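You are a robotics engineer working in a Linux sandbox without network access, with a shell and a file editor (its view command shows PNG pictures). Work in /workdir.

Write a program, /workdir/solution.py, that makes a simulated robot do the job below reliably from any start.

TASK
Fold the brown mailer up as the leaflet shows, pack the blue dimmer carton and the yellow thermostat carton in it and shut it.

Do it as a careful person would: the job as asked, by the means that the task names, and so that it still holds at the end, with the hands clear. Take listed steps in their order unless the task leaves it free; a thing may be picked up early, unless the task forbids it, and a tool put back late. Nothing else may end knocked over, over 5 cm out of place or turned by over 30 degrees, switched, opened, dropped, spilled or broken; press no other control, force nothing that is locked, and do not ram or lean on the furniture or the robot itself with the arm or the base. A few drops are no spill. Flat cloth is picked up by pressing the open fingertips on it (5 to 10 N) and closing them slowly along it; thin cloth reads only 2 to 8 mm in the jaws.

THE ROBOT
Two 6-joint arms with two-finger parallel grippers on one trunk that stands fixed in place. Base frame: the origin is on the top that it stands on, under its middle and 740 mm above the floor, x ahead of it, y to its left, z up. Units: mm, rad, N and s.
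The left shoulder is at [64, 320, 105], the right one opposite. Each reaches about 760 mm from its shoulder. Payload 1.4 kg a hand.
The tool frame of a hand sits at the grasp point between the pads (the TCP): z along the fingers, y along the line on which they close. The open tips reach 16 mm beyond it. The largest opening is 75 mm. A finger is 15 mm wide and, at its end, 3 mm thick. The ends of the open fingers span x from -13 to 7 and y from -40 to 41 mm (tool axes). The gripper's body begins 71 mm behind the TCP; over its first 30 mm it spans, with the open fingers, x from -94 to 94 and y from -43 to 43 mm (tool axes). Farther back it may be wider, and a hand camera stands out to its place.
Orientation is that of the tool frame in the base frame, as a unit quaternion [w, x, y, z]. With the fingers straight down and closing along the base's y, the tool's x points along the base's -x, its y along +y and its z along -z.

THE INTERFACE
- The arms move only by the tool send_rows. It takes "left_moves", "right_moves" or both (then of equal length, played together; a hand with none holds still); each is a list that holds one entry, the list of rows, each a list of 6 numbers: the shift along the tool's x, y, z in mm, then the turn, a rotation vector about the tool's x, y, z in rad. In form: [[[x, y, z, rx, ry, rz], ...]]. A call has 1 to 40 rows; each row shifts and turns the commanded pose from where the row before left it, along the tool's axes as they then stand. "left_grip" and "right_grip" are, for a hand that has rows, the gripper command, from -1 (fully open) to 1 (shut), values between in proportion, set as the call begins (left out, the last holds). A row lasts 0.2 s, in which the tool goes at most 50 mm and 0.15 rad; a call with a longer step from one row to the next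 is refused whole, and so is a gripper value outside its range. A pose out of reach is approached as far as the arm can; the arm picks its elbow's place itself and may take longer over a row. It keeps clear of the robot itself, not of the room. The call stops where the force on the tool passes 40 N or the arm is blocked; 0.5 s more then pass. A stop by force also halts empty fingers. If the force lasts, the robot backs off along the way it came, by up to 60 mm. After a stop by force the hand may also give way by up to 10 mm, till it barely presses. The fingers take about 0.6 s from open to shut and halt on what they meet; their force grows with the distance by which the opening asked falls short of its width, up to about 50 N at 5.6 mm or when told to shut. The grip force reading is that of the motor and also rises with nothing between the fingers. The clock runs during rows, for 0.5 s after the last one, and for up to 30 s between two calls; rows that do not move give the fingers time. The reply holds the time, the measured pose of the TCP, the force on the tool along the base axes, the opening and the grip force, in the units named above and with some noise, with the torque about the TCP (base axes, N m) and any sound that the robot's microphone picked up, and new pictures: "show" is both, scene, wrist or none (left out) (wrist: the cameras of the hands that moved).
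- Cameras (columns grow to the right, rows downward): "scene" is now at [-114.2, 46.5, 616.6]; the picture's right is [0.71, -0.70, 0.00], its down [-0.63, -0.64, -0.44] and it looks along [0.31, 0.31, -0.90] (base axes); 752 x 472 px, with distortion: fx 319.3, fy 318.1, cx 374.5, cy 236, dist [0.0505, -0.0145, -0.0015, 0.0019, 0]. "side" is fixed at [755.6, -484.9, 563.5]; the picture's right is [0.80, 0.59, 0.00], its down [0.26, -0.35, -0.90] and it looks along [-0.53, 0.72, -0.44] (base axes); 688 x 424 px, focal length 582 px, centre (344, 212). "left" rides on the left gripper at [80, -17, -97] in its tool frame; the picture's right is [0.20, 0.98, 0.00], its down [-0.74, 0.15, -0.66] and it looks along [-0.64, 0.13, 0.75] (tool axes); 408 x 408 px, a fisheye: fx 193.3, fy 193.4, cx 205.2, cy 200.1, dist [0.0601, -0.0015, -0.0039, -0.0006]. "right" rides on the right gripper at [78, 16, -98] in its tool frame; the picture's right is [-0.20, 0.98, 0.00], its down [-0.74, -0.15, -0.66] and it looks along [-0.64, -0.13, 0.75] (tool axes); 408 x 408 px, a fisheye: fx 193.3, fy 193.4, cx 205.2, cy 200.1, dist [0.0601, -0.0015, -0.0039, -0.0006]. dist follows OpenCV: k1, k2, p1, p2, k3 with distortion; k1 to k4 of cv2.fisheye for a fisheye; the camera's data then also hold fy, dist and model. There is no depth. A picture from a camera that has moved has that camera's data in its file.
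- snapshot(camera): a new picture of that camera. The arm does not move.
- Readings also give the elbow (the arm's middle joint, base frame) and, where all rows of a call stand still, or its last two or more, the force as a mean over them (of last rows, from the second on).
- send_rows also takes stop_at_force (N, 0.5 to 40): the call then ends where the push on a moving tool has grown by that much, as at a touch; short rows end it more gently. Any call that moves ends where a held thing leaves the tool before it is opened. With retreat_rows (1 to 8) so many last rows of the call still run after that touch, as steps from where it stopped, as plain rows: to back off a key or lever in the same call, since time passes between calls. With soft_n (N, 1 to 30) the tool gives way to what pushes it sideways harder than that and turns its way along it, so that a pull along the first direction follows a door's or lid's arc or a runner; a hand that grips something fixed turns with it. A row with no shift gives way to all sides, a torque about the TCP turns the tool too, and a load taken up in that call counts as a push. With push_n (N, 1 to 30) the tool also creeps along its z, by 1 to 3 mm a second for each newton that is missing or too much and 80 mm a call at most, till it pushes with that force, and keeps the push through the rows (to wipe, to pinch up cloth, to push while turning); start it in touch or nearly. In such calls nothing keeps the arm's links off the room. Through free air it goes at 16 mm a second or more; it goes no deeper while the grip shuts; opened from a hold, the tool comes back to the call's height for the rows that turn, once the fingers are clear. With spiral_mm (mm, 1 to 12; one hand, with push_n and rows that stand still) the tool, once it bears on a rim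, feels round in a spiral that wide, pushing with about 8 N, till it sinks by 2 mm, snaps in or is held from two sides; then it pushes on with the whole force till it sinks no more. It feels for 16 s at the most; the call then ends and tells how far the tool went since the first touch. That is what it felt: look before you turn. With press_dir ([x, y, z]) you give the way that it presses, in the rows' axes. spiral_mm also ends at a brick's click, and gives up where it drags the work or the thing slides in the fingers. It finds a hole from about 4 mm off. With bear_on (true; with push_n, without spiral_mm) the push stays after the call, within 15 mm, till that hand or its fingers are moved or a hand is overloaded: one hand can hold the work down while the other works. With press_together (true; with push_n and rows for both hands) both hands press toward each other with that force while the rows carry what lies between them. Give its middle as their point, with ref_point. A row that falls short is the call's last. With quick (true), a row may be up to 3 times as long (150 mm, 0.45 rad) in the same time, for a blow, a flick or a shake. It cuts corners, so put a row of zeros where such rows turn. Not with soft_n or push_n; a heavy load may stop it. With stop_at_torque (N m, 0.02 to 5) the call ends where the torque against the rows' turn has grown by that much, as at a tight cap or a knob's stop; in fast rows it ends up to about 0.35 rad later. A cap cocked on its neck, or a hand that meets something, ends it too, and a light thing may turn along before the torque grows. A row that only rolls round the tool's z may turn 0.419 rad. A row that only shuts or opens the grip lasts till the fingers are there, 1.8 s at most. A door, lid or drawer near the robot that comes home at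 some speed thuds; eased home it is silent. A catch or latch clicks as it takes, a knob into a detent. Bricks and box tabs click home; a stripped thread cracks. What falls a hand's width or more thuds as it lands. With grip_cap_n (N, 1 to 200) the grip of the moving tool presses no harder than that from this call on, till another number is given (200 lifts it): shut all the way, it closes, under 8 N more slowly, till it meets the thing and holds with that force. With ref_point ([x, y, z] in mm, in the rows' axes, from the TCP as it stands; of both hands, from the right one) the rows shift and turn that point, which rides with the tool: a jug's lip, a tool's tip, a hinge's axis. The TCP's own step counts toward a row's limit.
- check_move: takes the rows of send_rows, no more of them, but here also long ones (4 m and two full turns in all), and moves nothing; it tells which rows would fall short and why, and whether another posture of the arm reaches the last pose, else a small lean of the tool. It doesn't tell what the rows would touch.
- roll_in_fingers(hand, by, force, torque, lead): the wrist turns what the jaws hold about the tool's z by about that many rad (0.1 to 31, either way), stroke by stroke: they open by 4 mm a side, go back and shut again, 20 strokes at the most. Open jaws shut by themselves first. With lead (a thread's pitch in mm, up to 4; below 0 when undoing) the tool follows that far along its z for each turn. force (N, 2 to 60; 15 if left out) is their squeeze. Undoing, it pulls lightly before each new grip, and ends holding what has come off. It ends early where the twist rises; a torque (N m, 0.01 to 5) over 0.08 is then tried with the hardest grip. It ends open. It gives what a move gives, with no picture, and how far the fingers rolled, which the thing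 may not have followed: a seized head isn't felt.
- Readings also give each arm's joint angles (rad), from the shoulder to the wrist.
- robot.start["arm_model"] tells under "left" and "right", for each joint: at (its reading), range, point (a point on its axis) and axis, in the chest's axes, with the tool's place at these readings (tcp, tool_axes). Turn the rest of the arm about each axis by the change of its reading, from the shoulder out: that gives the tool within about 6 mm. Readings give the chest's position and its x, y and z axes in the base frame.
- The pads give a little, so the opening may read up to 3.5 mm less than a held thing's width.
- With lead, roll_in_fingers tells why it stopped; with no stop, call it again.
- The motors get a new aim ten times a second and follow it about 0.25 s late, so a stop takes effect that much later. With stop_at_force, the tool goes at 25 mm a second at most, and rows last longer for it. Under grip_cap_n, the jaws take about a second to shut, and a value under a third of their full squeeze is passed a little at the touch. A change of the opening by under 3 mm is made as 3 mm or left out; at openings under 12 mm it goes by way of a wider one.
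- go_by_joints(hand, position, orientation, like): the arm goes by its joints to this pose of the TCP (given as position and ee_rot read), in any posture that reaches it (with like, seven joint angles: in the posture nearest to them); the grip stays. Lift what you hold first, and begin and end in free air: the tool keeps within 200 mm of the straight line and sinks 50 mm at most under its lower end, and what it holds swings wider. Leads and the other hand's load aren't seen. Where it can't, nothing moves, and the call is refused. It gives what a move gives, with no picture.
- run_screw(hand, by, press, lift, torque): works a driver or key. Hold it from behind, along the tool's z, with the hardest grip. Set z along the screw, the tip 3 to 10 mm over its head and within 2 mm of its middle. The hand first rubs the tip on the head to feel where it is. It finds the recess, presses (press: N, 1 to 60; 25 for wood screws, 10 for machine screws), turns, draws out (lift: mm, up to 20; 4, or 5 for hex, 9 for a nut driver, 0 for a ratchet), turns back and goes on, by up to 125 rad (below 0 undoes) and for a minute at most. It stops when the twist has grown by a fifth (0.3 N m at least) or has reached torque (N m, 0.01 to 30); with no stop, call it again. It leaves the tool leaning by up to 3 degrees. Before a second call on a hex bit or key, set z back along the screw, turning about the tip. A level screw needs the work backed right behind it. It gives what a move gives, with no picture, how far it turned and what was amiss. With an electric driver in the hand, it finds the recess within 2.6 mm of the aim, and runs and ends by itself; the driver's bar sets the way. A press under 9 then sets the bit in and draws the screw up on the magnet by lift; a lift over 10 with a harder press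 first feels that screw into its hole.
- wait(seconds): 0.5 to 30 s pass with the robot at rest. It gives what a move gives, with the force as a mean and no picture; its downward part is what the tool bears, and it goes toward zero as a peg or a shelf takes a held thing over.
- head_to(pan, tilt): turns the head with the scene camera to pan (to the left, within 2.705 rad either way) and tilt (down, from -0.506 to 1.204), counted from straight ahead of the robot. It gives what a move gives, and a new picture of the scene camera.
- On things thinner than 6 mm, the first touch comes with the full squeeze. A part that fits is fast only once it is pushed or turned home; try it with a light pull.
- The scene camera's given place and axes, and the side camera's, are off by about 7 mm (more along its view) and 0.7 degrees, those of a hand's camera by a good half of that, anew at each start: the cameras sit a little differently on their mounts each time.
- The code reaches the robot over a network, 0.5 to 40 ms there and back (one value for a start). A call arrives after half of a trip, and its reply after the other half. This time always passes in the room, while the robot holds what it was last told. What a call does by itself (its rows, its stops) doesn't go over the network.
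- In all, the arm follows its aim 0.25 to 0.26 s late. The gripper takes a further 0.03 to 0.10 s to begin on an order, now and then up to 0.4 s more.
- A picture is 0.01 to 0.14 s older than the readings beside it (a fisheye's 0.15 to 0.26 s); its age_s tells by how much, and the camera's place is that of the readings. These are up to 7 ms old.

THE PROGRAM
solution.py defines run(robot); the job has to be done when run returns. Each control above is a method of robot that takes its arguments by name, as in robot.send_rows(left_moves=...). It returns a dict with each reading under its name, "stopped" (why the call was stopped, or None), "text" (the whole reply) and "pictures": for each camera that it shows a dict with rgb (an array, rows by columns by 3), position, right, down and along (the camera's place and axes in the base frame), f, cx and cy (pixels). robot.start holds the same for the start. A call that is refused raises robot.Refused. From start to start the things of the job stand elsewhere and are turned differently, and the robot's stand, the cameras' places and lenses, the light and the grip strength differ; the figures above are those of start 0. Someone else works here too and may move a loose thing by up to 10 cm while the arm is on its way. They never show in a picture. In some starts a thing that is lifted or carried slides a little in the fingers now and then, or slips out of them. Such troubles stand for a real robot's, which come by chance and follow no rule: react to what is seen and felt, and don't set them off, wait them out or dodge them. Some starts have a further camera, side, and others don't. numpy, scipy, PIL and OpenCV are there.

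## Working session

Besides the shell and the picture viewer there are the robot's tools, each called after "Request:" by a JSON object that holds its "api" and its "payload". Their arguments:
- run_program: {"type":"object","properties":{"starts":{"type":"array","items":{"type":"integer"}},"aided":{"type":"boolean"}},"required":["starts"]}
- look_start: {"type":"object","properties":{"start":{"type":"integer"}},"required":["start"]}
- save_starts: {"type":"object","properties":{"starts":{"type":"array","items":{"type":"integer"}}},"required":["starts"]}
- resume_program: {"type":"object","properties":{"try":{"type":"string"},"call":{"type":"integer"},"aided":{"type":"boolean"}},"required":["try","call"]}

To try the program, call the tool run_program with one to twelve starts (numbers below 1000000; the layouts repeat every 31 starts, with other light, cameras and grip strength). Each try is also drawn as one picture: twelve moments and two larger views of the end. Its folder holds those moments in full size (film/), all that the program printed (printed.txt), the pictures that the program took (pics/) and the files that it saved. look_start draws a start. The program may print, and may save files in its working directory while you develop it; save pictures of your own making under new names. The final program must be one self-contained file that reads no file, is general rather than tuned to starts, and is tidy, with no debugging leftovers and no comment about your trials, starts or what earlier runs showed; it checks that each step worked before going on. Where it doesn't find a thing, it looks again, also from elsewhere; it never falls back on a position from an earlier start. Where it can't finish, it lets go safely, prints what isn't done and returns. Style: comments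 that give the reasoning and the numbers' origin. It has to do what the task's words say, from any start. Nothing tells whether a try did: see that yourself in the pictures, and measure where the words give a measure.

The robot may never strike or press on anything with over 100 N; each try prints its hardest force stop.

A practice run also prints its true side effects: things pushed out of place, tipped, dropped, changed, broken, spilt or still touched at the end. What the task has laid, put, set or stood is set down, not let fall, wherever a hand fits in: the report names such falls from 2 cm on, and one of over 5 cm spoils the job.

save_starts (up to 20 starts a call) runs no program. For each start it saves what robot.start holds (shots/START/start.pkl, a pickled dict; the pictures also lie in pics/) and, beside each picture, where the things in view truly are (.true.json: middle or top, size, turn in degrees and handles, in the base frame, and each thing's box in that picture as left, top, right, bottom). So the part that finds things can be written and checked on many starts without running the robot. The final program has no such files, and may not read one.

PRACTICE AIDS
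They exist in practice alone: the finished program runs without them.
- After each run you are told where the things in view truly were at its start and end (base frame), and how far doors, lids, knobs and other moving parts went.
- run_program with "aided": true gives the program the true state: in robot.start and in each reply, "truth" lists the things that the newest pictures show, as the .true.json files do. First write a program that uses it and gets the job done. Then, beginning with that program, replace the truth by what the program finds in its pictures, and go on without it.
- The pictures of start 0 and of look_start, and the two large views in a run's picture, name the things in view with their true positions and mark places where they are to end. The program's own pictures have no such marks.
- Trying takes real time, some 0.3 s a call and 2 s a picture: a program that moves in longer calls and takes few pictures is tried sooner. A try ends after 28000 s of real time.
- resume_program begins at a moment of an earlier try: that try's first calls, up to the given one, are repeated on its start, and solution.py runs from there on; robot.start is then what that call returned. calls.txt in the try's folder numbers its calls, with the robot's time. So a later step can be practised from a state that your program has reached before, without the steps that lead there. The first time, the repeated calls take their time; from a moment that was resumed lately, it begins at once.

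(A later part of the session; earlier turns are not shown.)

```bash
cd /workdir; cat src/i_lid.py
```

```text
# ------------------------------------------------------------------ the lid

def on_lid(panel, x, y, z=MID, wing=0, **angles):
    """A point of the flat blank, and the turn of its panel, once the box stands and the lid's creases are at `angles`."""
    R, t = panel_frames({'back': 89, 'wing+': wing, **angles})[panel]
    return R @ vec(x, y, z) + t, R


def from_the_side(slant):
    """Tool axes, on the flat blank, of jaws that come in along X; by `slant` they point toward the box."""
    return rot_z(slant * RAD) @ vec([0, 0, -1], [-1, 0, 0], [0, 1, 0])


def together(hands, *waypoints, opening=None, **options):
    """Take both hands through the same waypoints, mirrored; a list gives each hand its own."""
    if opening is not None:
        options['grip'] = {hand.arm: opening for hand in hands}
    hands[0].body.move({hand.arm: [hand.pose(*(w[k] if isinstance(w, list) else w)) for w in waypoints]
                        for k, hand in enumerate(hands)}, **options)


def on_wing(wing, x=104):
    point, R = on_lid('wing+', x, 178 + (x - 104) * .33, wing=wing)
    return point, R @ from_the_side(18)


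def take_wing(hand):
    angle = min(hand.mailer.angles['wing' + SIGN[hand.side]], 60)
    hand.reach(*on_wing(angle, 165), 55)
    hand.go(on_wing(angle), step=15)
    hand.grip(*on_wing(angle), 'wing')


def crease_tuck(hand):
    """Twist the tuck over from the side. It is left half open: only its spring against the front wall keeps the lid shut."""
    def gripped(angle, x=54):
        point, R = on_lid('tuck', x, 263, tuck=angle)
        return point, R @ from_the_side(2)

    hand.reach(*gripped(0, 102), 60)
    hand.go(gripped(0), step=15)
    hand.grip(*gripped(0), 'tuck')
    hand.go(*((*gripped(a), -3 * UP) for a in np.linspace(0, 108, 5)), step=10, rest=SET)
    hand.body.note('twisted')
    hand.go(*(gripped(a) for a in (85, 65)), step=10)
    hand.go(gripped(65), opening=36, rest=2)
    hand.go(gripped(65, 100))
    hand.mailer.angles['tuck'] = 65


def fold_wings(hands):
    """Fold each wing flat on to the lid, from where it springs back to square. The other hand holds the box."""
    def astride(x, ahead, push=0):
        point, R = on_lid('lid', x, 178, MID + ahead)
        return point, R @ from_the_side(12), vec(-push, 0, -1)

    body = hands[0].body
    for hand in hands:
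        hand.go(*((*on_wing(a), -1.5 * UP) for a in (30, 60, 85, 110, 85, 58)), step=12)
        hand.go(on_wing(56), opening=30, rest=2)
        hand.go(on_wing(56, 160), (vec(150, 10, 135), on_wing(25)[1]), astride(140, 5)[:2], step=18, rest=0)
        body.note('released')
        for x, ahead, opening, push in ((110, 5, 50, 0), (85, 5, 50, 3), (65, 5, 50, 4), (50, 8, 36, 4), (45, 6, 20, 2), (45, 1.5, 0, 0)):
            hand.go(astride(x, ahead, push), opening=opening, step=8, rest=2)
        body.note('pinched')
    body.wait(5)
    together(hands, astride(45, 8), opening=36, rest=2)
    together(hands, astride(70, 5), astride(125, 5), step=12)
    body.note('wings done')
    hands[0].mailer.angles.update({'wing+': 95, 'wing-': 95})


def fold_lid_flaps(body, mailer):
    hands = [hand_at(body, mailer, side) for side in (1, -1)]
    take_wing(hands[1])
    if mailer.angles['tuck'] < 35:
        crease_tuck(hands[0])
    take_wing(hands[0])
    fold_wings(hands)


def lower_lid(body, mailer):
    """Break the lid's crease, which takes the wings inside the walls. The fingers' straight edge lies across the lid's
    corner and slides on it, so that the push is too steep to shift the box."""
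    hand, across = hand_at(body, mailer, 1), (62, 140, -40, 0)

    def on_corner(lid, above=0):
        R = tool(*across[:3])
        return on_lid('lid', 20, 236.2, 0, lid=lid)[0] + (15 + lid / 4) * R[:, 2] - 6 * R[:, 0] + above * UP, across

    hand.reach(*on_corner(0, 25))
    hand.go(*((*on_corner(lid), vec(0, -.4, -1) * force) for lid, force in ((3, 3), (15, 5), (26, 5), (36, 4), (46, 3))), step=8)
    hand.body.note('lid 46')
    hand.go((*on_corner(54), vec(0, 0, -2)), step=8, rest=SET)
    hand.body.note('lid 54')
    hand.go(on_corner(45, 10), on_corner(33, 30), step=10)
    mailer.angles['lid'] = 34


def tuck_in(body, mailer):
    """Straddle the corner of lid and tuck. The front finger bends the tuck till it clears the front wall, the rear one
    brings the lid down. The box is too light to bend the tuck against, so the other hand stands behind it."""
    def wedge(lid, tuck, radius, push=0, above=0):
        front, rear = on_lid('tuck', 5, 236.2 + radius, 0, lid=lid, tuck=tuck)[0], on_lid('lid', 5, 201, 0, lid=lid)[0]
        R = rot([np.arctan2(*(rear - front)[:0:-1]), 0, 0]) @ tool(45, 180, 0)
        return ((front + rear) / 2 - 6 * R[:, 0] - above * R[:, 2], R, vec(0, push, 0)), np.linalg.norm(front - rear)

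    hand, stop = (hand_at(body, mailer, side) for side in (1, -1))
    behind, leaning = vec(15, 64, 46), rot([-20 * RAD, 0, 0]) @ tool(50, 180, 0)
    stop.reach(behind + vec(20, 25, 25), leaning)
    stop.go((behind, leaning), step=10)
    lid, tuck = mailer.angles['lid'], mailer.angles['tuck']
    (point, R, _), width = wedge(lid, tuck, 44, above=30)
    hand.reach(point, R, width)
    hand.go(wedge(lid, tuck, 44)[0], wedge(lid + 5, tuck + 3, 44, .5)[0], step=8)
    hand.body.note('seated')
    for lid, tuck, radius, push in ((42, 82, 43, 1.5), (47, 100, 41, 2.5), (52, 117, 39, 3), (61, 117, 37, 3), (70, 113, 34, 2.5)):
        waypoint, width = wedge(lid, tuck, radius, push)
        together((hand, stop), [waypoint, (behind, leaning, vec(0, -push, 0))], grip={hand.arm: width}, step=6, rest=2)
        hand.body.note(f'wedge {lid} {tuck} {hand.miss(*waypoint[:2])}')
    body.wait(4)
    together((hand, stop), [wedge(70, 113, 34, above=4)[0], (behind + vec(0, 5, 0), leaning)], grip={hand.arm: 54}, step=8)
    together((hand, stop), [wedge(70, 113, 34, above=60)[0], (behind + vec(60, 25, 60), leaning)], step=12)
    mailer.angles.update(lid=68, tuck=106)


def press_shut(body, mailer):
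    """Press the lid home and hold it till its crease has set."""
    hand, upright = hand_at(body, mailer, 1), (10, 160, -60, 0)

    def on_top(lid, force=0, above=0):
        return on_lid('lid', 5, 215, -2, lid=lid)[0] + above * UP, upright, -force * UP

    lid = mailer.angles['lid']
    hand.reach(*on_top(lid, above=25)[:2])
    hand.go(on_top(lid), on_top(82, 6), on_top(90, 12), step=6, rest=SET)
    hand.body.note('pressed')
    hand.go(on_top(90), on_top(90, above=10), step=3, rest=0)
    hand.go(on_top(90, above=55))
    mailer.angles.update(lid=90, tuck=91)
```

```bash
cd /workdir; cat src/h_pack.py; cat src/j_job.py
```

```text
# ------------------------------------------------------------------ packing

PACKING = (0, None, -90, 25)             # pitched, so that the hand's plate clears the standing lid


def choose_grasp(body, carton):
    """The hand that takes a carton. Close to a shoulder its camera leaves no room to pitch it as for packing; the carton
    is then carried aslant, and swivels level between the pads as it is set down."""
    options = []
    for arm, carton.pose, pitch in product(body.arms, (carton.pose, carton.pose + (0, 0, np.pi)), (25, 12, 0, -12)):
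        attitude = (0, None, -90, pitch)
        poses = [Hand(body, arm, carton, 1).pose(z * UP, attitude) for z in (0, 62)]
        cost = max(arm.nearest(pose)[1] for pose in poses) - .3 * pitch * RAD - .1 * min(arm.room(poses), .3)
        options.append((cost, arm, carton.pose, attitude))
    _, arm, carton.pose, carton.grasp = min(options, key=lambda option: option[0])
    return Hand(body, arm, carton, 1)


def take_carton(hand, carton):
    """Grip a carton across its width, 2 mm over what it stands on; that is felt, since it tells how low to set it down."""
    body, low, grasp = hand.body, vec(0, 0, carton.foot + 3), carton.grasp
    hand.follow((low + 42 * UP, grasp), step=15)
    body.touch({hand.arm: hand.pose(low, grasp)}, known=False)
    low = low + hand.miss(low, grasp)[2] * UP
    body.note('landed')
    if low[2] > carton.foot + 15:
        raise Trouble(f'the fingers came down on the {carton.name}')
    hand.go((low + 2 * UP, grasp), rest=0)
    hand.go((low + 2 * UP, grasp), opening=0, rest=7, grip_cap_n=25)
    body.note('gripped')
    if not body.holds(hand.arm, carton.size[0] - 6):
        raise Trouble(f'the fingers missed the {carton.name}')
    hand.arm.load = carton
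    hand.go((vec(0, 0, 92 if carton.foot == 3 else 55), grasp), step=15)


def set_down(hand, point, attitude):
    """Lower the hand's carton till it stands at a point, and let go of it."""
    body, carton, low = hand.body, hand.arm.load, point + 5 * UP
    lag = hand.follow((low + 76 * UP, attitude), (low + 28 * UP, attitude), step=15) * (1, 1, 0)
    hand.go((low + lag - 5 * UP, attitude), step=6, rest=3)
    body.note('set')
    if hand.miss(low, attitude)[2] > 11:
        hand.go((low + 85 * UP, attitude), step=15)
        raise Trouble(f'the {carton.name} does not go down')
    hand.go((low + lag - 2 * UP, attitude), opening=carton.size[0] + 9, rest=4, grip_cap_n=200)
    hand.arm.load = None
    hand.go((low + vec(0, -8, 88), attitude), step=18)


# ------------------------------------------------------------------ the job

# The mailer's poses that leave the joints most room: lid to one side while the walls are raised, then away from the robot.
SIDEWAYS = (vec(285, -15, 196 * RAD), vec(285, 15, -16 * RAD))
FACING = (vec(295, 0, -90 * RAD),)
PARKS = ((230, 400), (200, 470), (330, 450), (120, 520), (300, 330))      # ahead and aside
HEAD = vec(-100, 0, 617)
EASY = .3                                # strain that is not worth moving the mailer for


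def apart(a, b):
    """How much two poses of the mailer differ, on the scale of strain: 200 mm or 60 degrees count as one."""
    return np.linalg.norm(a[:2] - b[:2]) / 200 + abs(wrap(a[2] - b[2])) / (60 * RAD)


class Step:
    """A part of the job: how it is done, how to tell that it is, and where. Its place has to suit all `trials`."""

    def __init__(self, name, act, done, places=FACING, trials=None, needed=True):
        self.name, self.act, self.done, self.places, self.trials, self.needed = name, act, done, places, trials or [act], needed
        self.tried_at = []

    def is_open(self, mailer):
        return not self.done(mailer) and (self.needed or len(self.tried_at) < 2)

    def dislike(self, pose):
        """How far a pose is from the ideal; a place where the step has failed more than once counts as farther."""
        failures = sum(np.exp(-(apart(pose, tried) / .25) ** 2) for tried in self.tried_at)
        return min(apart(pose, ideal) for ideal in self.places) / 2 + .4 * max(failures - 1, 0)


class Job:
    def __init__(self, robot):
        self.body = Body(robot)
        self.survey = Survey(self.body)
        self.cartons = [Carton('blue', 'dimmer', (50, 75, 22), 27), Carton('yellow', 'thermostat', (42, 62, 18), -35)]
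        self.mailer = self.room = self.obstacles = None
        self.left_to_do = ['find the mailer']

    # -- looking

    def know(self, mailer):
        self.mailer = mailer
        around = [self.room] + [carton for carton in self.cartons if not (carton.packed or carton.lies_in(mailer) or self.holder(carton))]
        self.body.things = around + [mailer]
        self.obstacles = cKDTree(as_balls(around)[:, :3])

    def holder(self, carton):
        return next((arm for arm in self.body.arms if arm.load is carton), None)

    def others(self):
        """What else may look like card."""
        return self.room.patches

    def park(self, arms, showing, choice=0):
        """Take arms aside, to where they hide least of some points from the head; a later choice takes them elsewhere."""
        things, rays = as_balls(self.body.things), showing - HEAD
        rays /= np.linalg.norm(rays, axis=1)[:, None]
        for arm in sorted(arms, key=lambda arm: -arm.pose()[0][2]):           # the upper hand is the freer one
            options = []
            for k, place in enumerate(PARKS):
                pose = parked(arm, *place)
                balls = arm.balls(arm.nearest(pose)[0], 75)
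                to = balls[:, :3] - HEAD
                hidden = (rays @ to.T > np.sqrt((to ** 2).sum(1) - balls[:, 3] ** 2)).any(1).mean()
                options.append((hidden + max(0, 1 - gap_between(balls, things) / 30) + .01 * k, pose))
            options.sort(key=lambda option: option[0])
            pose = options[min(choice, len(options) - 1)][1]
            if np.linalg.norm(arm.aim()[0] - pose[0]) > 10:
                self.body.travel(arm, pose, None if arm.load else 75)

    def look(self, before=None):
        """See where and how the mailer stands, beginning from what is expected, and from what it was `before`."""
        guesses, found = [self.mailer], []
        for choice in range(3):
            try:
                self.park(self.body.arms, self.mailer.cloud(), choice)
            except Trouble as trouble:
                self.recover(trouble)
            view = self.body.head_view()
            if before or any(self.mailer.angles.values()):
                mailer, sighting = see_mailer(view, guesses, self.others())
            else:                                                        # nothing has been folded yet
                mailer, sighting = follow_mailer(view, find_blank([view]) or self.mailer, self.others())
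            doubt, shown = sighting.doubt(mailer)
            found.append((doubt + max(0, .6 - shown), mailer))
            self.body.seen(mailer, doubt, shown)
            if found[-1][0] < .03:
                break
            guesses = [mailer, before or self.mailer]
        doubt, mailer = min(found, key=lambda pair: pair[0])
        if doubt > .15:
            raise Trouble('the mailer cannot be made out')
        self.know(mailer)

    def glance(self):
        """A picture past the arms, and the mailer where it lies in it; None if too little of it shows."""
        view = self.body.head_view()
        mailer, sighting = follow_mailer(view, self.mailer, self.others())
        doubt, shown = sighting.doubt(mailer)
        self.body.seen(mailer, doubt, shown)
        return view, mailer if doubt < .05 and shown > .35 else None

    def check_unmoved(self):
        """The hands follow a small shift of the mailer. After a larger one (20 mm or 6 degrees) they have to begin anew."""
        mailer = self.glance()[1]
        if mailer:
            before, self.mailer.pose = self.mailer.pose, mailer.pose
            if apart(before, mailer.pose) > .1:
                raise Trouble('the mailer has been moved')

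    def look_round(self):
        """Find the blank and what stands round it. The arms hide a part, so the head looks again once they are aside."""
        def views():
            return [self.body.head_view(pan) for pan in (1, -1, 0)]

        first = views()
        blank = find_blank(first) or find_blank([self.body.head_view(pan) for pan in (1.8, .5, -.5, -1.8)])
        if not blank:
            raise Trouble('the mailer is nowhere to be seen')
        self.room = Room(first, [blank])
        self.know(blank)
        self.calibrate(range(3))
        for view in first:
            view.R, view.t = remounted(view.given, self.body.head_shift)
        second = views()
        self.room = Room(first + second, [follow_mailer(first[-1], blank, ())[0], self.mailer])
        for carton in self.cartons:
            any(carton.find(view, self.room.area(), self.room, self.mailer) for view in second + first)
        self.know(self.mailer)

    def calibrate(self, numbers):
        """Picture the blank with both hands, and with the head before and after, to be sure that it has lain still."""
        for _ in range(3):
            self.park(self.body.arms, self.mailer.cloud())
            self.know(self.glance()[1] or self.mailer)
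            shots = {arm: [] for arm in self.body.arms}
            for arm in self.body.arms:
                for number in numbers:
                    pose = survey_pose(arm, self.mailer, number)
                    if self.strain([lambda body, _: body.travel(arm, pose, 75)], 1, lying=False) < 1:
                        self.body.travel(arm, pose, 75)
                        shots[arm].append((self.body.hand_view(arm), arm.joints()))
                self.park([arm], self.mailer.cloud())
            view, mailer = self.glance()
            if mailer and apart(mailer.pose, self.mailer.pose) < .02:
                self.mailer.pose = self.survey.enter(mailer.pose, view, shots)
                self.body.surveyed(self.survey)
                if min(map(self.survey.count, self.body.arms)) >= 2 * len(self.survey.poses):
                    return
                numbers = [number + len(numbers) for number in numbers]
            elif not mailer:
                self.look()
        if min(map(self.survey.count, self.body.arms)) < 2:
            raise Trouble('the hands\' cameras cannot make out the blank')

    # -- finding the mailer a place

    def strain(self, acts, limit, pose=None, lying=True):
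        """Rehearse acts with the mailer at a pose; gives infinity once the strain passes the limit."""
        mailer, rehearsal = self.mailer.copy(), Rehearsal(self.body, self.room, self.obstacles, limit)
        mailer.pose = mailer.pose if pose is None else pose
        try:
            for act in acts:
                if lying:
                    rehearsal.lay(mailer)
                act(rehearsal, mailer)
        except Trouble:
            return np.inf
        return max(rehearsal.strain, EASY)

    def best_place(self, step, limit):
        """The mailer's pose for a step that costs least in strain and in distance from the ideal, if under the limit."""
        grid = np.mgrid[-90:61:15, -240:241:20, -40:41:10].reshape(3, -1).T * (1, 1, RAD)
        turns = [abs(wrap(ideal[2] - self.mailer.pose[2])) / 40 for ideal in step.places]
        options = [(step.dislike(ideal + off) + turn - min(turns), ideal + off) for ideal, turn in zip(step.places, turns) for off in grid]
        best = None
        for distance, pose in sorted(options, key=lambda option: option[0]):
            if distance + EASY >= limit:
                break
            cost = distance + self.strain(step.trials, limit - distance, pose)
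            if cost < limit:
                best, limit = pose, cost
        return best, limit

    def way_to(self, goal):
        """Poses that lead the mailer to a goal, by a detour if else it would sweep things or tip off the table."""
        start, shape = self.mailer.pose, within(self.mailer.pose, self.mailer.cloud())

        def cost(corners):
            total = 0
            for a, b in zip([start] + corners, corners):
                count = int(apart(a, b) * 8) + 1
                for cloud in (placed(between(a, b, u), shape) for u in np.arange(1, count + 1) / count):
                    near = 30 - min(self.obstacles.query(cloud, distance_upper_bound=30)[0].min(), 30)
                    total += (1 + (near / 8) ** 2 + (max(0, 35 - self.room.support([cloud.mean(0)])) / 8) ** 2) * apart(a, b) / count
            return total

        straight = cost([goal])
        if straight > 1.5 * apart(start, goal) + .3:
            vias = [between(start, goal, u) + (dx, dy, 0) for u in (0, .5, 1) for dx in (-60, 0, 60) for dy in (-120, -60, 0, 60, 120)]
            via = min(vias, key=lambda via: cost([via, goal]))
            if cost([via, goal]) < .8 * straight:
                return [via, goal]
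        return [goal]

    def slide(self, goal, failures):
        """One stroke of both hands toward a pose. They slip a little, so it aims a little farther; after a failure, less far."""
        start, angles = self.mailer.pose, self.mailer.angles
        points = [p for p in PRESS_POINTS if (p[1] < 0 or angles['back'] < 15) and (p[1] > -59 or angles['front'] < 15)]
        for u in (1.15, .7, .5, .35, .25, .15)[failures:]:
            for paths in islice(plan_strokes(self.body, self.room, points, start, between(start, goal, u)), 30):
                if self.strain([partial(stroke, paths=paths)], .6, lying=False) < np.inf:
                    self.body.last_look = self.check_unmoved
                    stroke(self.body, self.mailer, paths)
                    self.mailer.pose = between(start, goal, u * .8)
                    mailer = self.glance()[1]
                    return self.know(mailer) if mailer else self.look()
        raise Trouble('the hands cannot slide the blank')

    def carry(self, corners):
        """Take the mailer along a way, or as much of it as one hand can do."""
        corners = [self.mailer.pose] + corners
        way = [between(a, b, u) for a, b in zip(corners, corners[1:]) for u in np.linspace(0, 1, int(apart(a, b) * 5) + 2)[1:]]
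        for count in (len(way), len(way) // 2 + 1, len(way) // 4 + 1):
            acts = [partial(carry, way=way[:count], arm=arm, side=side, x=x)
                    for arm in self.body.arms if not arm.load for side in (arm.side, -arm.side) for x in (45, 0, -45)]
            strains = [self.strain([act], 1.2, lying=False) for act in acts]
            if min(strains) < np.inf:
                return self.perform(acts[np.argmin(strains)])
        raise Trouble('no hand can move the box')

    def place(self, step):
        """Move the mailer till it lies well for a step."""
        def cost():
            return self.strain(step.trials, 1.7) + step.dislike(self.mailer.pose)

        if len(self.mailer.locked) == 2 and self.mailer.angles['lid'] > 22:         # a lowered lid leaves no wall to take it by
            return
        margin = .15 if self.mailer.angles['front'] > 50 else .25        # carrying is exact, sliding is not
        goal, least = self.best_place(step, min(cost() - margin, 2.5))
        self.body.planned(step, cost(), goal, least)
        failures = 0
        for moves in range(9 if goal is not None else 0):
            try:
                way = self.way_to(goal)
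                self.carry(way) if self.mailer.angles['front'] > 50 else self.slide(way[0], failures)
            except Trouble as trouble:
                failures += 1
                self.recover(trouble)
                self.look()
            if cost() < least + margin + .03 * moves or failures > 3:
                break
            if apart(self.mailer.pose, goal) < .1:                       # it is there, but its flaps stand otherwise than was thought
                goal, least = self.best_place(step, min(cost() - margin, 2.5))
                if goal is None:
                    break
        if cost() == np.inf:
            raise Trouble(f'there is no room to {step.name}')

    # -- doing

    def recover(self, trouble):
        """Let go of the mailer and back off, the upper hand first: the lower one keeps it from springing away."""
        print(trouble)
        self.body.last_look = None
        for arm in sorted(self.body.arms, key=lambda arm: -arm.pose()[0][2]):
            if arm.load and not self.body.holds(arm, arm.load.size[0] - 6):
                arm.load = None
            point, R = arm.pose()
            if point[2] < 100 or gap_between(arm.balls(), as_balls([self.mailer])) < 5:
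                with suppress(Trouble):
                    self.body.move({arm: (point, R)}, rest=3)
                    if not arm.load:
                        self.body.move({arm: (point, R)}, rest=2, grip={arm: min(arm.opening + 20, 75)}, grip_cap_n=200)
                with suppress(Trouble):
                    self.body.move({arm: (point - 55 * R[:, 2] + 10 * UP, R)}, step=15)

    def perform(self, act):
        before, self.body.last_look = self.mailer.copy(), self.check_unmoved
        try:
            act(self.body, self.mailer)
        except Trouble as trouble:
            self.recover(trouble)
        self.body.last_look = None
        self.look(before)

    def find_carton(self, carton):
        pan = 0 if carton.pose is None else np.arctan2(carton.pose[1], carton.pose[0] - HEAD[0])
        for choice, pans in enumerate(([pan], [pan, 1, -1], [0, 1.8, -1.8])):
            self.park(self.body.arms, carton.cloud() if carton.pose is not None else self.mailer.cloud(), choice)
            if any(carton.find(self.body.head_view(pan), self.room.area(), self.room, self.mailer) for pan in pans):
                return self.know(self.mailer)
        raise Trouble(f'the {carton.name} is nowhere to be seen')

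    def fetch(self, carton):
        """Pick a carton up. The hand's own camera has the last word on where it lies."""
        self.find_carton(carton)
        for _ in range(3):
            hand = choose_grasp(self.body, carton)
            arm, expected = hand.arm, carton.pose
            hand.reach(vec(0, 0, 92 if carton.foot == 3 else 62), carton.grasp, min(carton.size[0] + 26, 75))
            around = placed(expected, [(130 * cosd(a), 130 * sind(a), 20) for a in range(0, 360, 45)])
            if not carton.find(self.body.hand_view(arm), around, self.room, self.mailer):
                self.find_carton(carton)
                continue
            carton.pose[2] = expected[2] + wrap(2 * (carton.pose[2] - expected[2])) / 2
            self.body.carton_seen(carton, expected)
            if apart(carton.pose, expected) < .3:
                return take_carton(hand, carton)
        raise Trouble(f'the {carton.name} is not where it was seen')

    def pack(self, carton, body, mailer):
        arm = self.holder(carton)
        if not arm:
            body.last_look = None
            self.fetch(carton)
            arm, body.last_look = self.holder(carton), self.check_unmoved
        self.know(mailer)
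        hand, berth = Hand(body, arm, mailer, 1), vec(carton.berth, 0, 3)
        hand.reach(berth + vec(0, -6, 95), PACKING, None)
        if not body.holds(arm, carton.size[0] - 6):
            raise Trouble(f'the {carton.name} has slipped out')
        set_down(hand, berth, PACKING)
        carton.pose = np.r_[placed(mailer.pose, berth)[:2], mailer.pose[2]]
        self.find_carton(carton)
        carton.packed = carton.lies_in(mailer)

    def stages(self):
        """The leaflet's steps. Within a stage, one that has come undone is done again."""
        def past(angle, *names):
            return lambda mailer: all(mailer.angles[name] > angle for name in names)

        def creased(side):
            return lambda mailer: sum(mailer.angles[name] for name in side_creases(side)[2:]) > 72

        def ears_in(side):                                               # once the side wall is creased, it hides them
            return lambda mailer: past(55, *side_creases(side)[:2])(mailer) or creased(side)(mailer)

        def over_box(body, mailer):
            for arm in body.arms:
                Rehearsal.lay(body, mailer)
                Hand(body, arm, mailer, 1).reach(vec(0, -6, 98), PACKING)

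        yield [Step('raise the back wall', raise_back_wall, past(62, 'back'), SIDEWAYS, [raise_back_wall, raise_front_wall]),
               Step('raise the front wall', raise_front_wall, past(62, 'front'), SIDEWAYS),
               Step('press the front wall home', raise_front_wall, past(78, 'front'), SIDEWAYS, needed=False)]
        # The side that has less room comes first: creased, it is shorter.
        sides = sorted((1, -1), key=lambda side: self.obstacles.query(vec(295, -200 * side, 0))[0])
        word = {1: 'right', -1: 'left'}
        yield ([Step(f'fold the {word[s]} ears in', partial(fold_ears, side=s), ears_in(s)) for s in sides]
               + [Step(f'crease the {word[s]} side wall', partial(crease_side, side=s), creased(s)) for s in sides]
               + [Step('right the long walls', partial(right_walls, side=sides[1]), past(77, 'front', 'back'), needed=False)]
               + [Step(f'roll the {word[s]} side wall over', partial(roll_side, side=s), lambda mailer, s=s: s in mailer.locked) for s in sides])
        yield [Step(f'pack the {carton.name}', partial(self.pack, carton), lambda _, carton=carton: carton.packed, trials=[over_box])
               for carton in self.cartons]
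        yield [Step('fold the wings and the tuck', fold_lid_flaps, lambda mailer: past(75, 'wing+', 'wing-')(mailer) and past(35, 'tuck')(mailer))]
        # Left to itself the lid springs back to under 55 degrees; only a tuck that is inside the front wall holds it lower.
        yield [Step('lower the lid', lower_lid, past(22, 'lid'), trials=[lower_lid, tuck_in, press_shut]),
               Step('tuck the lid in', tuck_in, past(60, 'lid')), Step('press the lid shut', press_shut, past(84, 'lid'))]

    def do(self):
        self.look_round()
        self.place(next(self.stages())[0])
        self.calibrate(range(3, 6))
        self.work()

    def work(self):
        stages = list(self.stages())
        for k, stage in enumerate(stages):
            while step := next((step for step in stage if step.is_open(self.mailer)), None):
                self.left_to_do = [step.name for step in stage if step.needed and step.is_open(self.mailer)]
                self.left_to_do += [step.name for later in stages[k + 1:] for step in later if step.needed]
                if len(step.tried_at) == 5:
                    raise Trouble(f'could not {step.name}')
                self.place(step)
                step.tried_at.append(self.mailer.pose)
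                self.body.begin(step)
                self.perform(step.act)

    def give_up(self, trouble):
        """Put back what is held and take the hands away."""
        self.recover(trouble)
        for arm in self.body.arms:
            with suppress(Trouble):
                if arm.load:
                    hand = Hand(self.body, arm, arm.load, 1)
                    hand.reach(90 * UP, arm.load.grasp, None)
                    set_down(hand, arm.load.foot * UP, arm.load.grasp)
                if self.mailer:
                    self.park([arm], self.mailer.cloud())
        print('Not done:', '; '.join(self.left_to_do))


def run(robot):
    job = Job(robot)
    try:
        job.do()
        print('The mailer is folded, packed and shut.')
    except Trouble as trouble:
        job.give_up(trouble)
```

```bash
cd /workdir; cat src/a_geom.py src/b4_room.py
```

```text
import re
from contextlib import contextmanager, suppress
from functools import partial
from itertools import islice, product

import cv2
import numpy as np
from scipy.ndimage import map_coordinates
from scipy.optimize import least_squares, minimize
from scipy.spatial import cKDTree
from scipy.spatial.distance import cdist

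RAD = np.pi / 180
UP = np.array([0., 0., 1.])


class Trouble(Exception):
    """A step could not be done; the text says which."""


# ------------------------------------------------------------------ geometry

def vec(*a):
    return np.array(a, float)


def unit(v):
    return np.asarray(v, float) / np.linalg.norm(v)


def rot(w):
    return cv2.Rodrigues(np.array(w, float))[0]


def rot_z(a):
    return rot([0, 0, a])


def rotvec(R):
    v = vec(R[2, 1] - R[1, 2], R[0, 2] - R[2, 0], R[1, 0] - R[0, 1]) / 2
    s, c = np.linalg.norm(v), (np.trace(R) - 1) / 2
    if c < -.9:
        return cv2.Rodrigues(R)[0][:, 0]
    return v * (np.arctan2(s, c) / s if s > 1e-9 else 1)


def from_quat(q):
    v = np.array(q[1:], float)
    return rot(unit(v) * 2 * np.arctan2(np.linalg.norm(v), q[0]))


def to_quat(R):
    turn = rotvec(R)
    angle = np.linalg.norm(turn)
    return np.r_[np.cos(angle / 2), turn / 2 * np.sinc(angle / 2 / np.pi)]


def wrap(a):
    return (a + np.pi) % (2 * np.pi) - np.pi


def sind(a):
    return np.sin(np.asarray(a) * RAD)


def cosd(a):
    return np.cos(np.asarray(a) * RAD)


def tool(tilt, toward, camera):
    """Tool axes: the fingers lean by `tilt` from straight down so that their tips lead in the
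    direction `toward`; the camera side (tool x) faces `camera`. All three are in degrees."""
    upright = rot_z(camera * RAD) @ np.diag([1., -1., -1.])
    return rot(vec(sind(toward), -cosd(toward), 0) * tilt * RAD) @ upright


# ------------------------------------------------------------------ the arms' kinematics
# Link lengths and ranges are those of robot.start["arm_model"]. The wrist axes are such that
# the inverse has a closed form, so every row can be checked before it is sent.

JOINT_LOW = vec(-2.583, -1.536, .035, -1.536, -1.536, -2.059)
JOINT_HIGH = vec(3.019, 2.059, 3.054, 1.536, 1.536, 2.059)
JOINT_STIFFNESS = vec(80, 80, 80, 10, 10, 10) * 1e3      # N mm per rad, from sag under known pushes
WRIST_TO_TCP = vec(44, 0, 166.3)
TIP = vec(0, 0, 16)                      # middle of the fingertips, in tool axes


def forward(q, shoulder):
    a, b, c = np.cumsum(q[1:4])
    r = 20 + 264 * np.sin(a) + 245 * np.sin(b) - 60 * np.cos(b) + 74 * np.sin(c)
    z = 264 * np.cos(a) + 245 * np.cos(b) + 60 * np.sin(b) + 74 * np.cos(c)
    R = rot_z(q[0]) @ rot([0, c, 0]) @ rot([q[4], 0, 0]) @ rot_z(q[5])
    return shoulder + vec(r * np.cos(q[0]), r * np.sin(q[0]), z) + R @ WRIST_TO_TCP, R


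def inverse(p, R, shoulder):
    """Joint angles for a TCP pose, and how far the arm is from being stretched out (100 mm as one)."""
    w = p - R @ WRIST_TO_TCP - shoulder
    q1 = np.arctan2(w[1], w[0])
    m = rot_z(-q1) @ R
    c = np.arctan2(m[0, 2], m[2, 2]) % (2 * np.pi)
    r, z = np.hypot(w[0], w[1]) - 20 - 74 * np.sin(c), w[2] - 74 * np.cos(c)
    fore, d = np.hypot(245, 60), np.hypot(r, z)
    e = np.arccos(np.clip((d * d - 264 ** 2 - fore ** 2) / (2 * 264 * fore), -1, 1))
    a = np.arctan2(r, z) - np.arctan2(fore * np.sin(e), 264 + fore * np.cos(e))
    q3 = e + np.arctan2(60, 245)
    q = vec(q1, a, q3, c - a - q3, -np.arcsin(np.clip(m[1, 2], -1, 1)), np.arctan2(m[1, 0], m[1, 1]))
    return q, (510 - d) / 100


def to_segment(points, a, b):
    u = np.clip((points - a) @ (b - a) / ((b - a) @ (b - a)), 0, 1)
    return np.linalg.norm(points - a - u[:, None] * (b - a), axis=1)


# Balls round the hand's camera, rack ends, fingertips and wrist (tool axes, radius); their sizes and
# those of the robot's foot, upper arm and mast are fitted to what check_move refuses.
HAND_BALLS = vec([88, 0, -108, 28], [17, 0, -112, 20], [-79, 50, -72, 15], [-79, -50, -72, 15], [0, 35, -15, 24],
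                 [0, -35, -15, 24], [-60, 0, -157, 40])


def body_gap(q, shoulder):
    """How far (mm) the hand is from its own arm and from the head's mast."""
    p, R = forward(q, shoulder)
    balls, out = HAND_BALLS[:, :3] @ R.T + p, vec(np.cos(q[0]), np.sin(q[0]), 0)
    pivot = shoulder + 20 * out
    elbow = pivot + 264 * (np.sin(q[1]) * out + np.cos(q[1]) * UP)
    rods = ((shoulder - 105 * UP, pivot, 58), (pivot, elbow, 45), (vec(25, 0, 0), vec(-181, 0, 612), 50))
    return min((to_segment(balls, a, b) - HAND_BALLS[:, 3]).min() - radius for a, b, radius in rods)


def arm_balls(q, shoulder, opening):
    """Balls (x, y, z, radius) that wrap the whole arm: fingers, the plate that they run on, motor, camera, links."""
    p, R = forward(q, shoulder)
    w, camera = opening / 2, -17 * np.sign(shoulder[1])
    half = vec([0, w + 1, 9, 7], [-7, w + 3, -8, 12], [-14, w + 5, -32, 18], [-10, w + 8, -56, 18], [-48, w + 5, -50, 16],
               [-80, 33, -82, 18], [-44, 33, -84, 18], [-8, 33, -84, 18], [-78, 10, -72, 18])
    hand = np.vstack([np.stack([half, half * [1, -1, 1, 1]], 1).reshape(-1, 4), [-44, 0, -120, 32], [-44, 0, -162, 34],
                      [10, camera * .4, -118, 12], [35, camera * .6, -114, 12], [60, camera * .8, -110, 12],
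                      [86, camera, -104, 17]])
    out = vec(np.cos(q[0]), np.sin(q[0]), 0)
    upper, fore, last = (np.sin(a) * out + np.cos(a) * UP for a in np.cumsum(q[1:4]))
    wrist = p - R @ WRIST_TO_TCP
    links = [wrist - 74 * last - u * fore for u in np.linspace(0, 245, 8)] + [wrist + 58 * np.cross(last, np.cross(UP, out))]
    links += [shoulder + 20 * out + u * upper for u in np.linspace(0, 264, 7)]
    links.append(links[-1] - 45 * fore)                                # the forearm's housing stands out behind the elbow
    return np.vstack([np.c_[hand[:, :3] @ R.T + p, hand[:, 3]], np.c_[links, np.repeat([36, 45], [8, 9])]])


def gap_between(a, b):
    return (cdist(a[:, :3], b[:, :3]) - a[:, 3:] - b[:, 3]).min()


# ------------------------------------------------------------------ cameras

def tints(colour):
    """log(R/G) and log(G/B), which hardly change with the light's strength or with shade."""
    logs = np.log(colour + 6)
    return logs[..., 0] - logs[..., 1], logs[..., 1] - logs[..., 2]


TOP_TINT = vec(-.19, .13)                # of the green top in neutral light; card is then at (0.18, 0.26)


def balanced(colour):
    """A picture without its colour cast, which is judged by the commonest green in it."""
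    pixels = colour[::4, ::4][colour[::4, ::4, 1] > 60]
    red, yellow = tints(pixels)
    red, yellow = red[yellow - red > .2], yellow[yellow - red > .2]      # grey stays under that in any cast
    counts = np.histogram2d(red, yellow, 40, [(-.5, -.1), (-.1, .3)])[0]
    peak = np.unravel_index(cv2.GaussianBlur(counts, (0, 0), 2).argmax(), counts.shape) * vec(.01, .01) + (-.495, -.095)
    top = np.hypot(red - peak[0], yellow - peak[1]) < .06
    if top.sum() < 300:
        return colour
    cast = vec(np.median(red[top]), np.median(yellow[top])) - TOP_TINT
    return np.maximum((colour + 6) * np.exp([-cast[0], 0, cast[1]]) - 6, 0).astype(np.float32)


class View:
    """A picture with its lens, the best known place of its camera, and balls round the arms as they then stood."""

    def __init__(self, picture, balls=()):
        self.balls = balls
        self.fisheye = picture.get('model') == 'fisheye'
        self.dist = picture.get('dist', [0] * 5)
        self.focal = vec(picture['f'], picture.get('fy', picture['f']))
        self.centre = vec(picture['cx'], picture['cy'])
        u, _, v = np.linalg.svd(np.array([picture[k] for k in ('right', 'down', 'along')]).T)
        self.R, self.t = self.given = u @ v, np.array(picture['position'], float)
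        self.smooth = balanced(cv2.GaussianBlur(picture['rgb'].astype(np.float32), (0, 0), .7))

    def project(self, points, shift=None):
        """Pixels of points; far outside the picture for those that the lens cannot see."""
        R, t = (self.R, self.t) if shift is None else self.shifted(shift)
        c, d = (np.asarray(points, float) - t) @ R, self.dist
        if self.fisheye:
            r = np.hypot(c[..., 0], c[..., 1]) + 1e-9
            angle = np.arctan2(r, c[..., 2])
            a2 = angle * angle
            k = angle * (1 + a2 * (d[0] + a2 * (d[1] + a2 * (d[2] + a2 * d[3])))) / r
            x, y, seen = c[..., 0] * k, c[..., 1] * k, angle < 1.3
        else:
            z = np.maximum(c[..., 2], 1e-3)
            x, y = c[..., 0] / z, c[..., 1] / z
            r2 = x * x + y * y
            k, seen = 1 + r2 * (d[0] + r2 * (d[1] + r2 * d[4])), r2 < 2.6
            x, y = (x * k + 2 * d[2] * x * y + d[3] * (r2 + 2 * x * x),
                    y * k + d[2] * (r2 + 2 * y * y) + 2 * d[3] * x * y)
        return np.where(seen[..., None], np.stack([x, y], -1) * self.focal + self.centre, -1e4)

    def shifted(self, shift):
        """The camera's pose after a small move: three mm, then three turns as mm at 200 mm."""
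        return rot(shift[3:] / 200) @ self.R, self.t + shift[:3]

    def move(self, shift):
        self.R, self.t = self.shifted(shift)

    def jacobian(self, points, normals):
        """How far the points' pixels go along `normals` for each part of a small camera move."""
        uv = self.project(points)
        return np.array([((self.project(points, e) - uv) * normals).sum(1) for e in np.eye(6) * .01]).T / .01

    def across(self, points, tangents, outward):
        """Pixels of edge points and the edge's normals in the picture, pointing outward."""
        uv = self.project(points)
        along = self.project(points + tangents) - uv
        n = np.c_[along[:, 1], -along[:, 0]]
        n /= np.linalg.norm(n, axis=1)[:, None] + 1e-9
        return uv, n * np.sign(((self.project(points + outward) - uv) * n).sum(1))[:, None]


def remounted(given, shift):
    """A camera's pose when it sits off on its mount by a small move in its own axes."""
    R, t = given
    return R @ rot(shift[3:] / 200), t + R @ shift[:3]


def sample(image, uv, outside=0.):
    return map_coordinates(image, [uv[..., 1], uv[..., 0]], order=1, cval=outside)


def profiles(image, uv, normals, reach, outside=0.):
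    """The image across each edge point, at every half pixel up to `reach`."""
    s = np.arange(-reach, reach + .01, .5)
    return s, sample(image, uv[:, None] + normals[:, None] * s[:, None], outside)


def peaks(s, strength, least):
    """Where each profile's edge strength peaks (the centroid of the peak), and whether it does."""
    k, top = strength.argmax(1), strength.max(1)
    w = np.clip(strength - top[:, None] / 2, 0, None) * (abs(np.arange(len(s)) - k[:, None]) < 4)
    return (w * s).sum(1) / (w.sum(1) + 1e-9), (top > least) & (k > 0) & (k < len(s) - 1)



# ------------------------------------------------------------------ the table and what else stands on it

MAST = np.c_[np.linspace((25, 0, 0), (-181, 0, 612), 24), np.full(24, 32)]                 # as balls
FEET = vec((25, 0, 0, 48), *((60, y + dy, 0, 55) for y in (-300, 300) for dy in (-70, 0, 70)))   # the mast's and the arms' plates
WORK = vec(300, 0, 0)                    # where both hands can work on the box


def patches(mask, least):
    """The connected parts of a mask that have at least so many cells."""
    _, labels, stats, _ = cv2.connectedComponentsWithStats(np.uint8(mask))
    return [labels == k for k in np.argsort(-stats[1:, 4]) + 1 if stats[k, 4] >= least]


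def columns(points, heights):
    return np.array([(x, y, z) for x, y, _ in points for z in heights]).reshape(-1, 3)


class Room:
    """The table's outline, the low things on it (the board) and the tall ones (the leaflet), from the head's pictures."""

    def __init__(self, views, blanks):
        plans = [Plan(view, vec([-500, -950, 0], [-500, 950, 0], [850, -950, 0], [850, 950, 0]), 0, 7) for view in views]
        plan, green = plans[0], np.any([p.green & p.seen for p in plans], 0)
        green = np.any(patches(green, 150), 0)
        if not green.any():
            raise Trouble('the table cannot be seen')
        self.outline = cv2.boxPoints(cv2.minAreaRect(np.float32(plan.points[green][:, :2])))

        open_to = [p.seen & ~p.behind(view.balls) for p, view in zip(plans, views)]
        things = np.any(open_to, 0) & ~green & ~plan.grown(np.any([plan.draw(blank.pose, {}) for blank in blanks], 0), 7)
        things &= ~plan.grown(~plan.covered(self.area()), 14)
        coloured = np.any([free & ((p.warmth > .3) | p.blue) for p, free in zip(plans, open_to)], 0)
        low = plan.filled(~plan.filled(~(things & coloured), 7), 14)
        tall = np.any([things & False] + patches(~plan.filled(~(things & ~low), 21), 300), 0)
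        self.patches = [plan.points[patch] for patch in patches(low, 20)]
        points = [columns(patch[::2], (5,)) for patch in self.patches]
        # There is no depth, so the leaflet is taken to fill all that it hides. Its stand is 260 mm high and leans back by 30 degrees.
        for rim in cv2.findContours(np.uint8(tall), cv2.RETR_EXTERNAL, cv2.CHAIN_APPROX_NONE)[0]:
            foot = plan.place(rim[::3, 0])
            points += [foot + z * (UP + .5 * unit(foot.mean(0))) for z in range(0, 271, 30)]
        # A wall may stand past any edge of the table, but for one that the robot works at or that its mast leans out over.
        for a, b in zip(self.outline, np.roll(self.outline, 1, 0)):
            a, b = vec(*a, 0), vec(*b, 0)
            if (to_segment(np.array([WORK, -100 * unit(WORK)]), a, b) > (220, 80)).all():
                out = unit((a + b)[:2] / 2 - self.outline.mean(0))
                points.append(columns(np.linspace(a, b, int(np.linalg.norm(b - a) / 40)) + vec(*out, 0) * 15, range(0, 481, 40)))
        points = np.vstack(points)
        self.points = points[np.hypot(points[:, 0] - 150, abs(points[:, 1]) - 200) < 700]

    def cloud(self):
        return self.points

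    def area(self):
        return np.pad(self.outline, ((0, 0), (0, 1)))

    def support(self, points):
        """How far (mm) the least of the points lies within the table's edge."""
        return min(cv2.pointPolygonTest(self.outline, (float(x), float(y)), True) for x, y, _ in points)

    def on_board(self, point):
        return any(cv2.pointPolygonTest(cv2.convexHull(np.float32(patch[:, :2])), tuple(map(float, point[:2])), True) > 0
                   for patch in self.patches)


def find_blank(views):
    """The flat blank, from the picture that shows it best."""
    found = []
    for view in views:
        blank = Mailer((200, 0, 0))
        Sighting(view, blank.cloud(), 420, 6).shift(blank, range(0, 360, 4))
        sighting = Sighting(view, blank.cloud(), 50, 2)
        sighting.refine(blank, {}, (4, 3, 2, 1.5))
        doubt, shown = sighting.doubt(blank)
        found.append((shown - 5 * doubt, blank))
    score, blank = max(found, key=lambda pair: pair[0])
    return blank if score > .4 else None


class Carton:
    """A carton: its size as it lies (across, along, high), its pose with Y along it, and the height that it lies at."""

    def __init__(self, colour, name, size, berth):
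        self.colour, self.name, self.berth = colour, f'{colour} {name} carton', berth
        self.flat = self.size = vec(*size)
        self.pose, self.foot, self.grasp, self.packed = None, 0, None, False

    def cloud(self):
        box = np.mgrid[-.5:.5:4j, -.5:.5:5j, 0:1:2j].reshape(3, -1).T
        return np.zeros((0, 3)) if self.pose is None else placed(self.pose, box * self.size + self.foot * UP)

    def lies_in(self, mailer):
        return self.pose is not None and (abs(within(mailer.pose, self.pose * (1, 1, 0))[:2]) < (68, 36)).all()

    def find(self, view, area, room, mailer):
        """Look for the carton within an area, and tell whether it was found."""
        front_wall = placed(mailer.pose, [on_panel(mailer.angles, 'front', x, y) for x, y in PANELS['front'][3]])
        plan = Plan(view, area, 0, 4, 20)
        for patch in patches(plan.filled(getattr(plan, self.colour), 12) & plan.covered(area), 35)[:3]:
            middle = plan.points[patch].mean(0)
            near = Plan(view, [middle], 90, 1, 20)
            # The print is white, and in places runs nearly from edge to edge.
            mask = near.covered(*(near.points[part] for part in patches(near.filled(getattr(near, self.colour), 8), 300)[:1]))
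            known = near.seen & (mask | ~(near.behind(view.balls) | near.covered(front_wall)))
            foot = 3 if (abs(within(mailer.pose, middle)[:2]) < (93, 59)).all() else 8 * room.on_board(middle)
            fits = []
            for size in (self.flat, self.flat[::-1]):             # it may have been knocked on to its side
                corners = np.mgrid[-.5:.5:2j, -.5:.5:2j, 0:1:2j].reshape(3, -1).T * size + foot * UP

                def wrong(x):
                    drawn = near.covered(placed((x[0], x[1], x[2] / 40), corners))
                    return ((drawn != mask) & known).sum() / drawn.sum() + .25 * (drawn & ~known).sum() / drawn.sum()

                x = min((vec(*middle[:2], yaw * 40) for yaw in np.arange(0, np.pi, .2)), key=wrong)
                fit = minimize(wrong, x, method='Nelder-Mead', options={'initial_simplex': x + np.eye(4, 3) * 8, 'xatol': .3})
                fits.append((fit.fun + .06 * len(fits), fit.x / (1, 1, 40), size))
            misfit, pose, size = min(fits, key=lambda fit: fit[0])
            if misfit < .3:
                self.pose, self.size, self.foot = pose, size, foot
                return True
        return False
```

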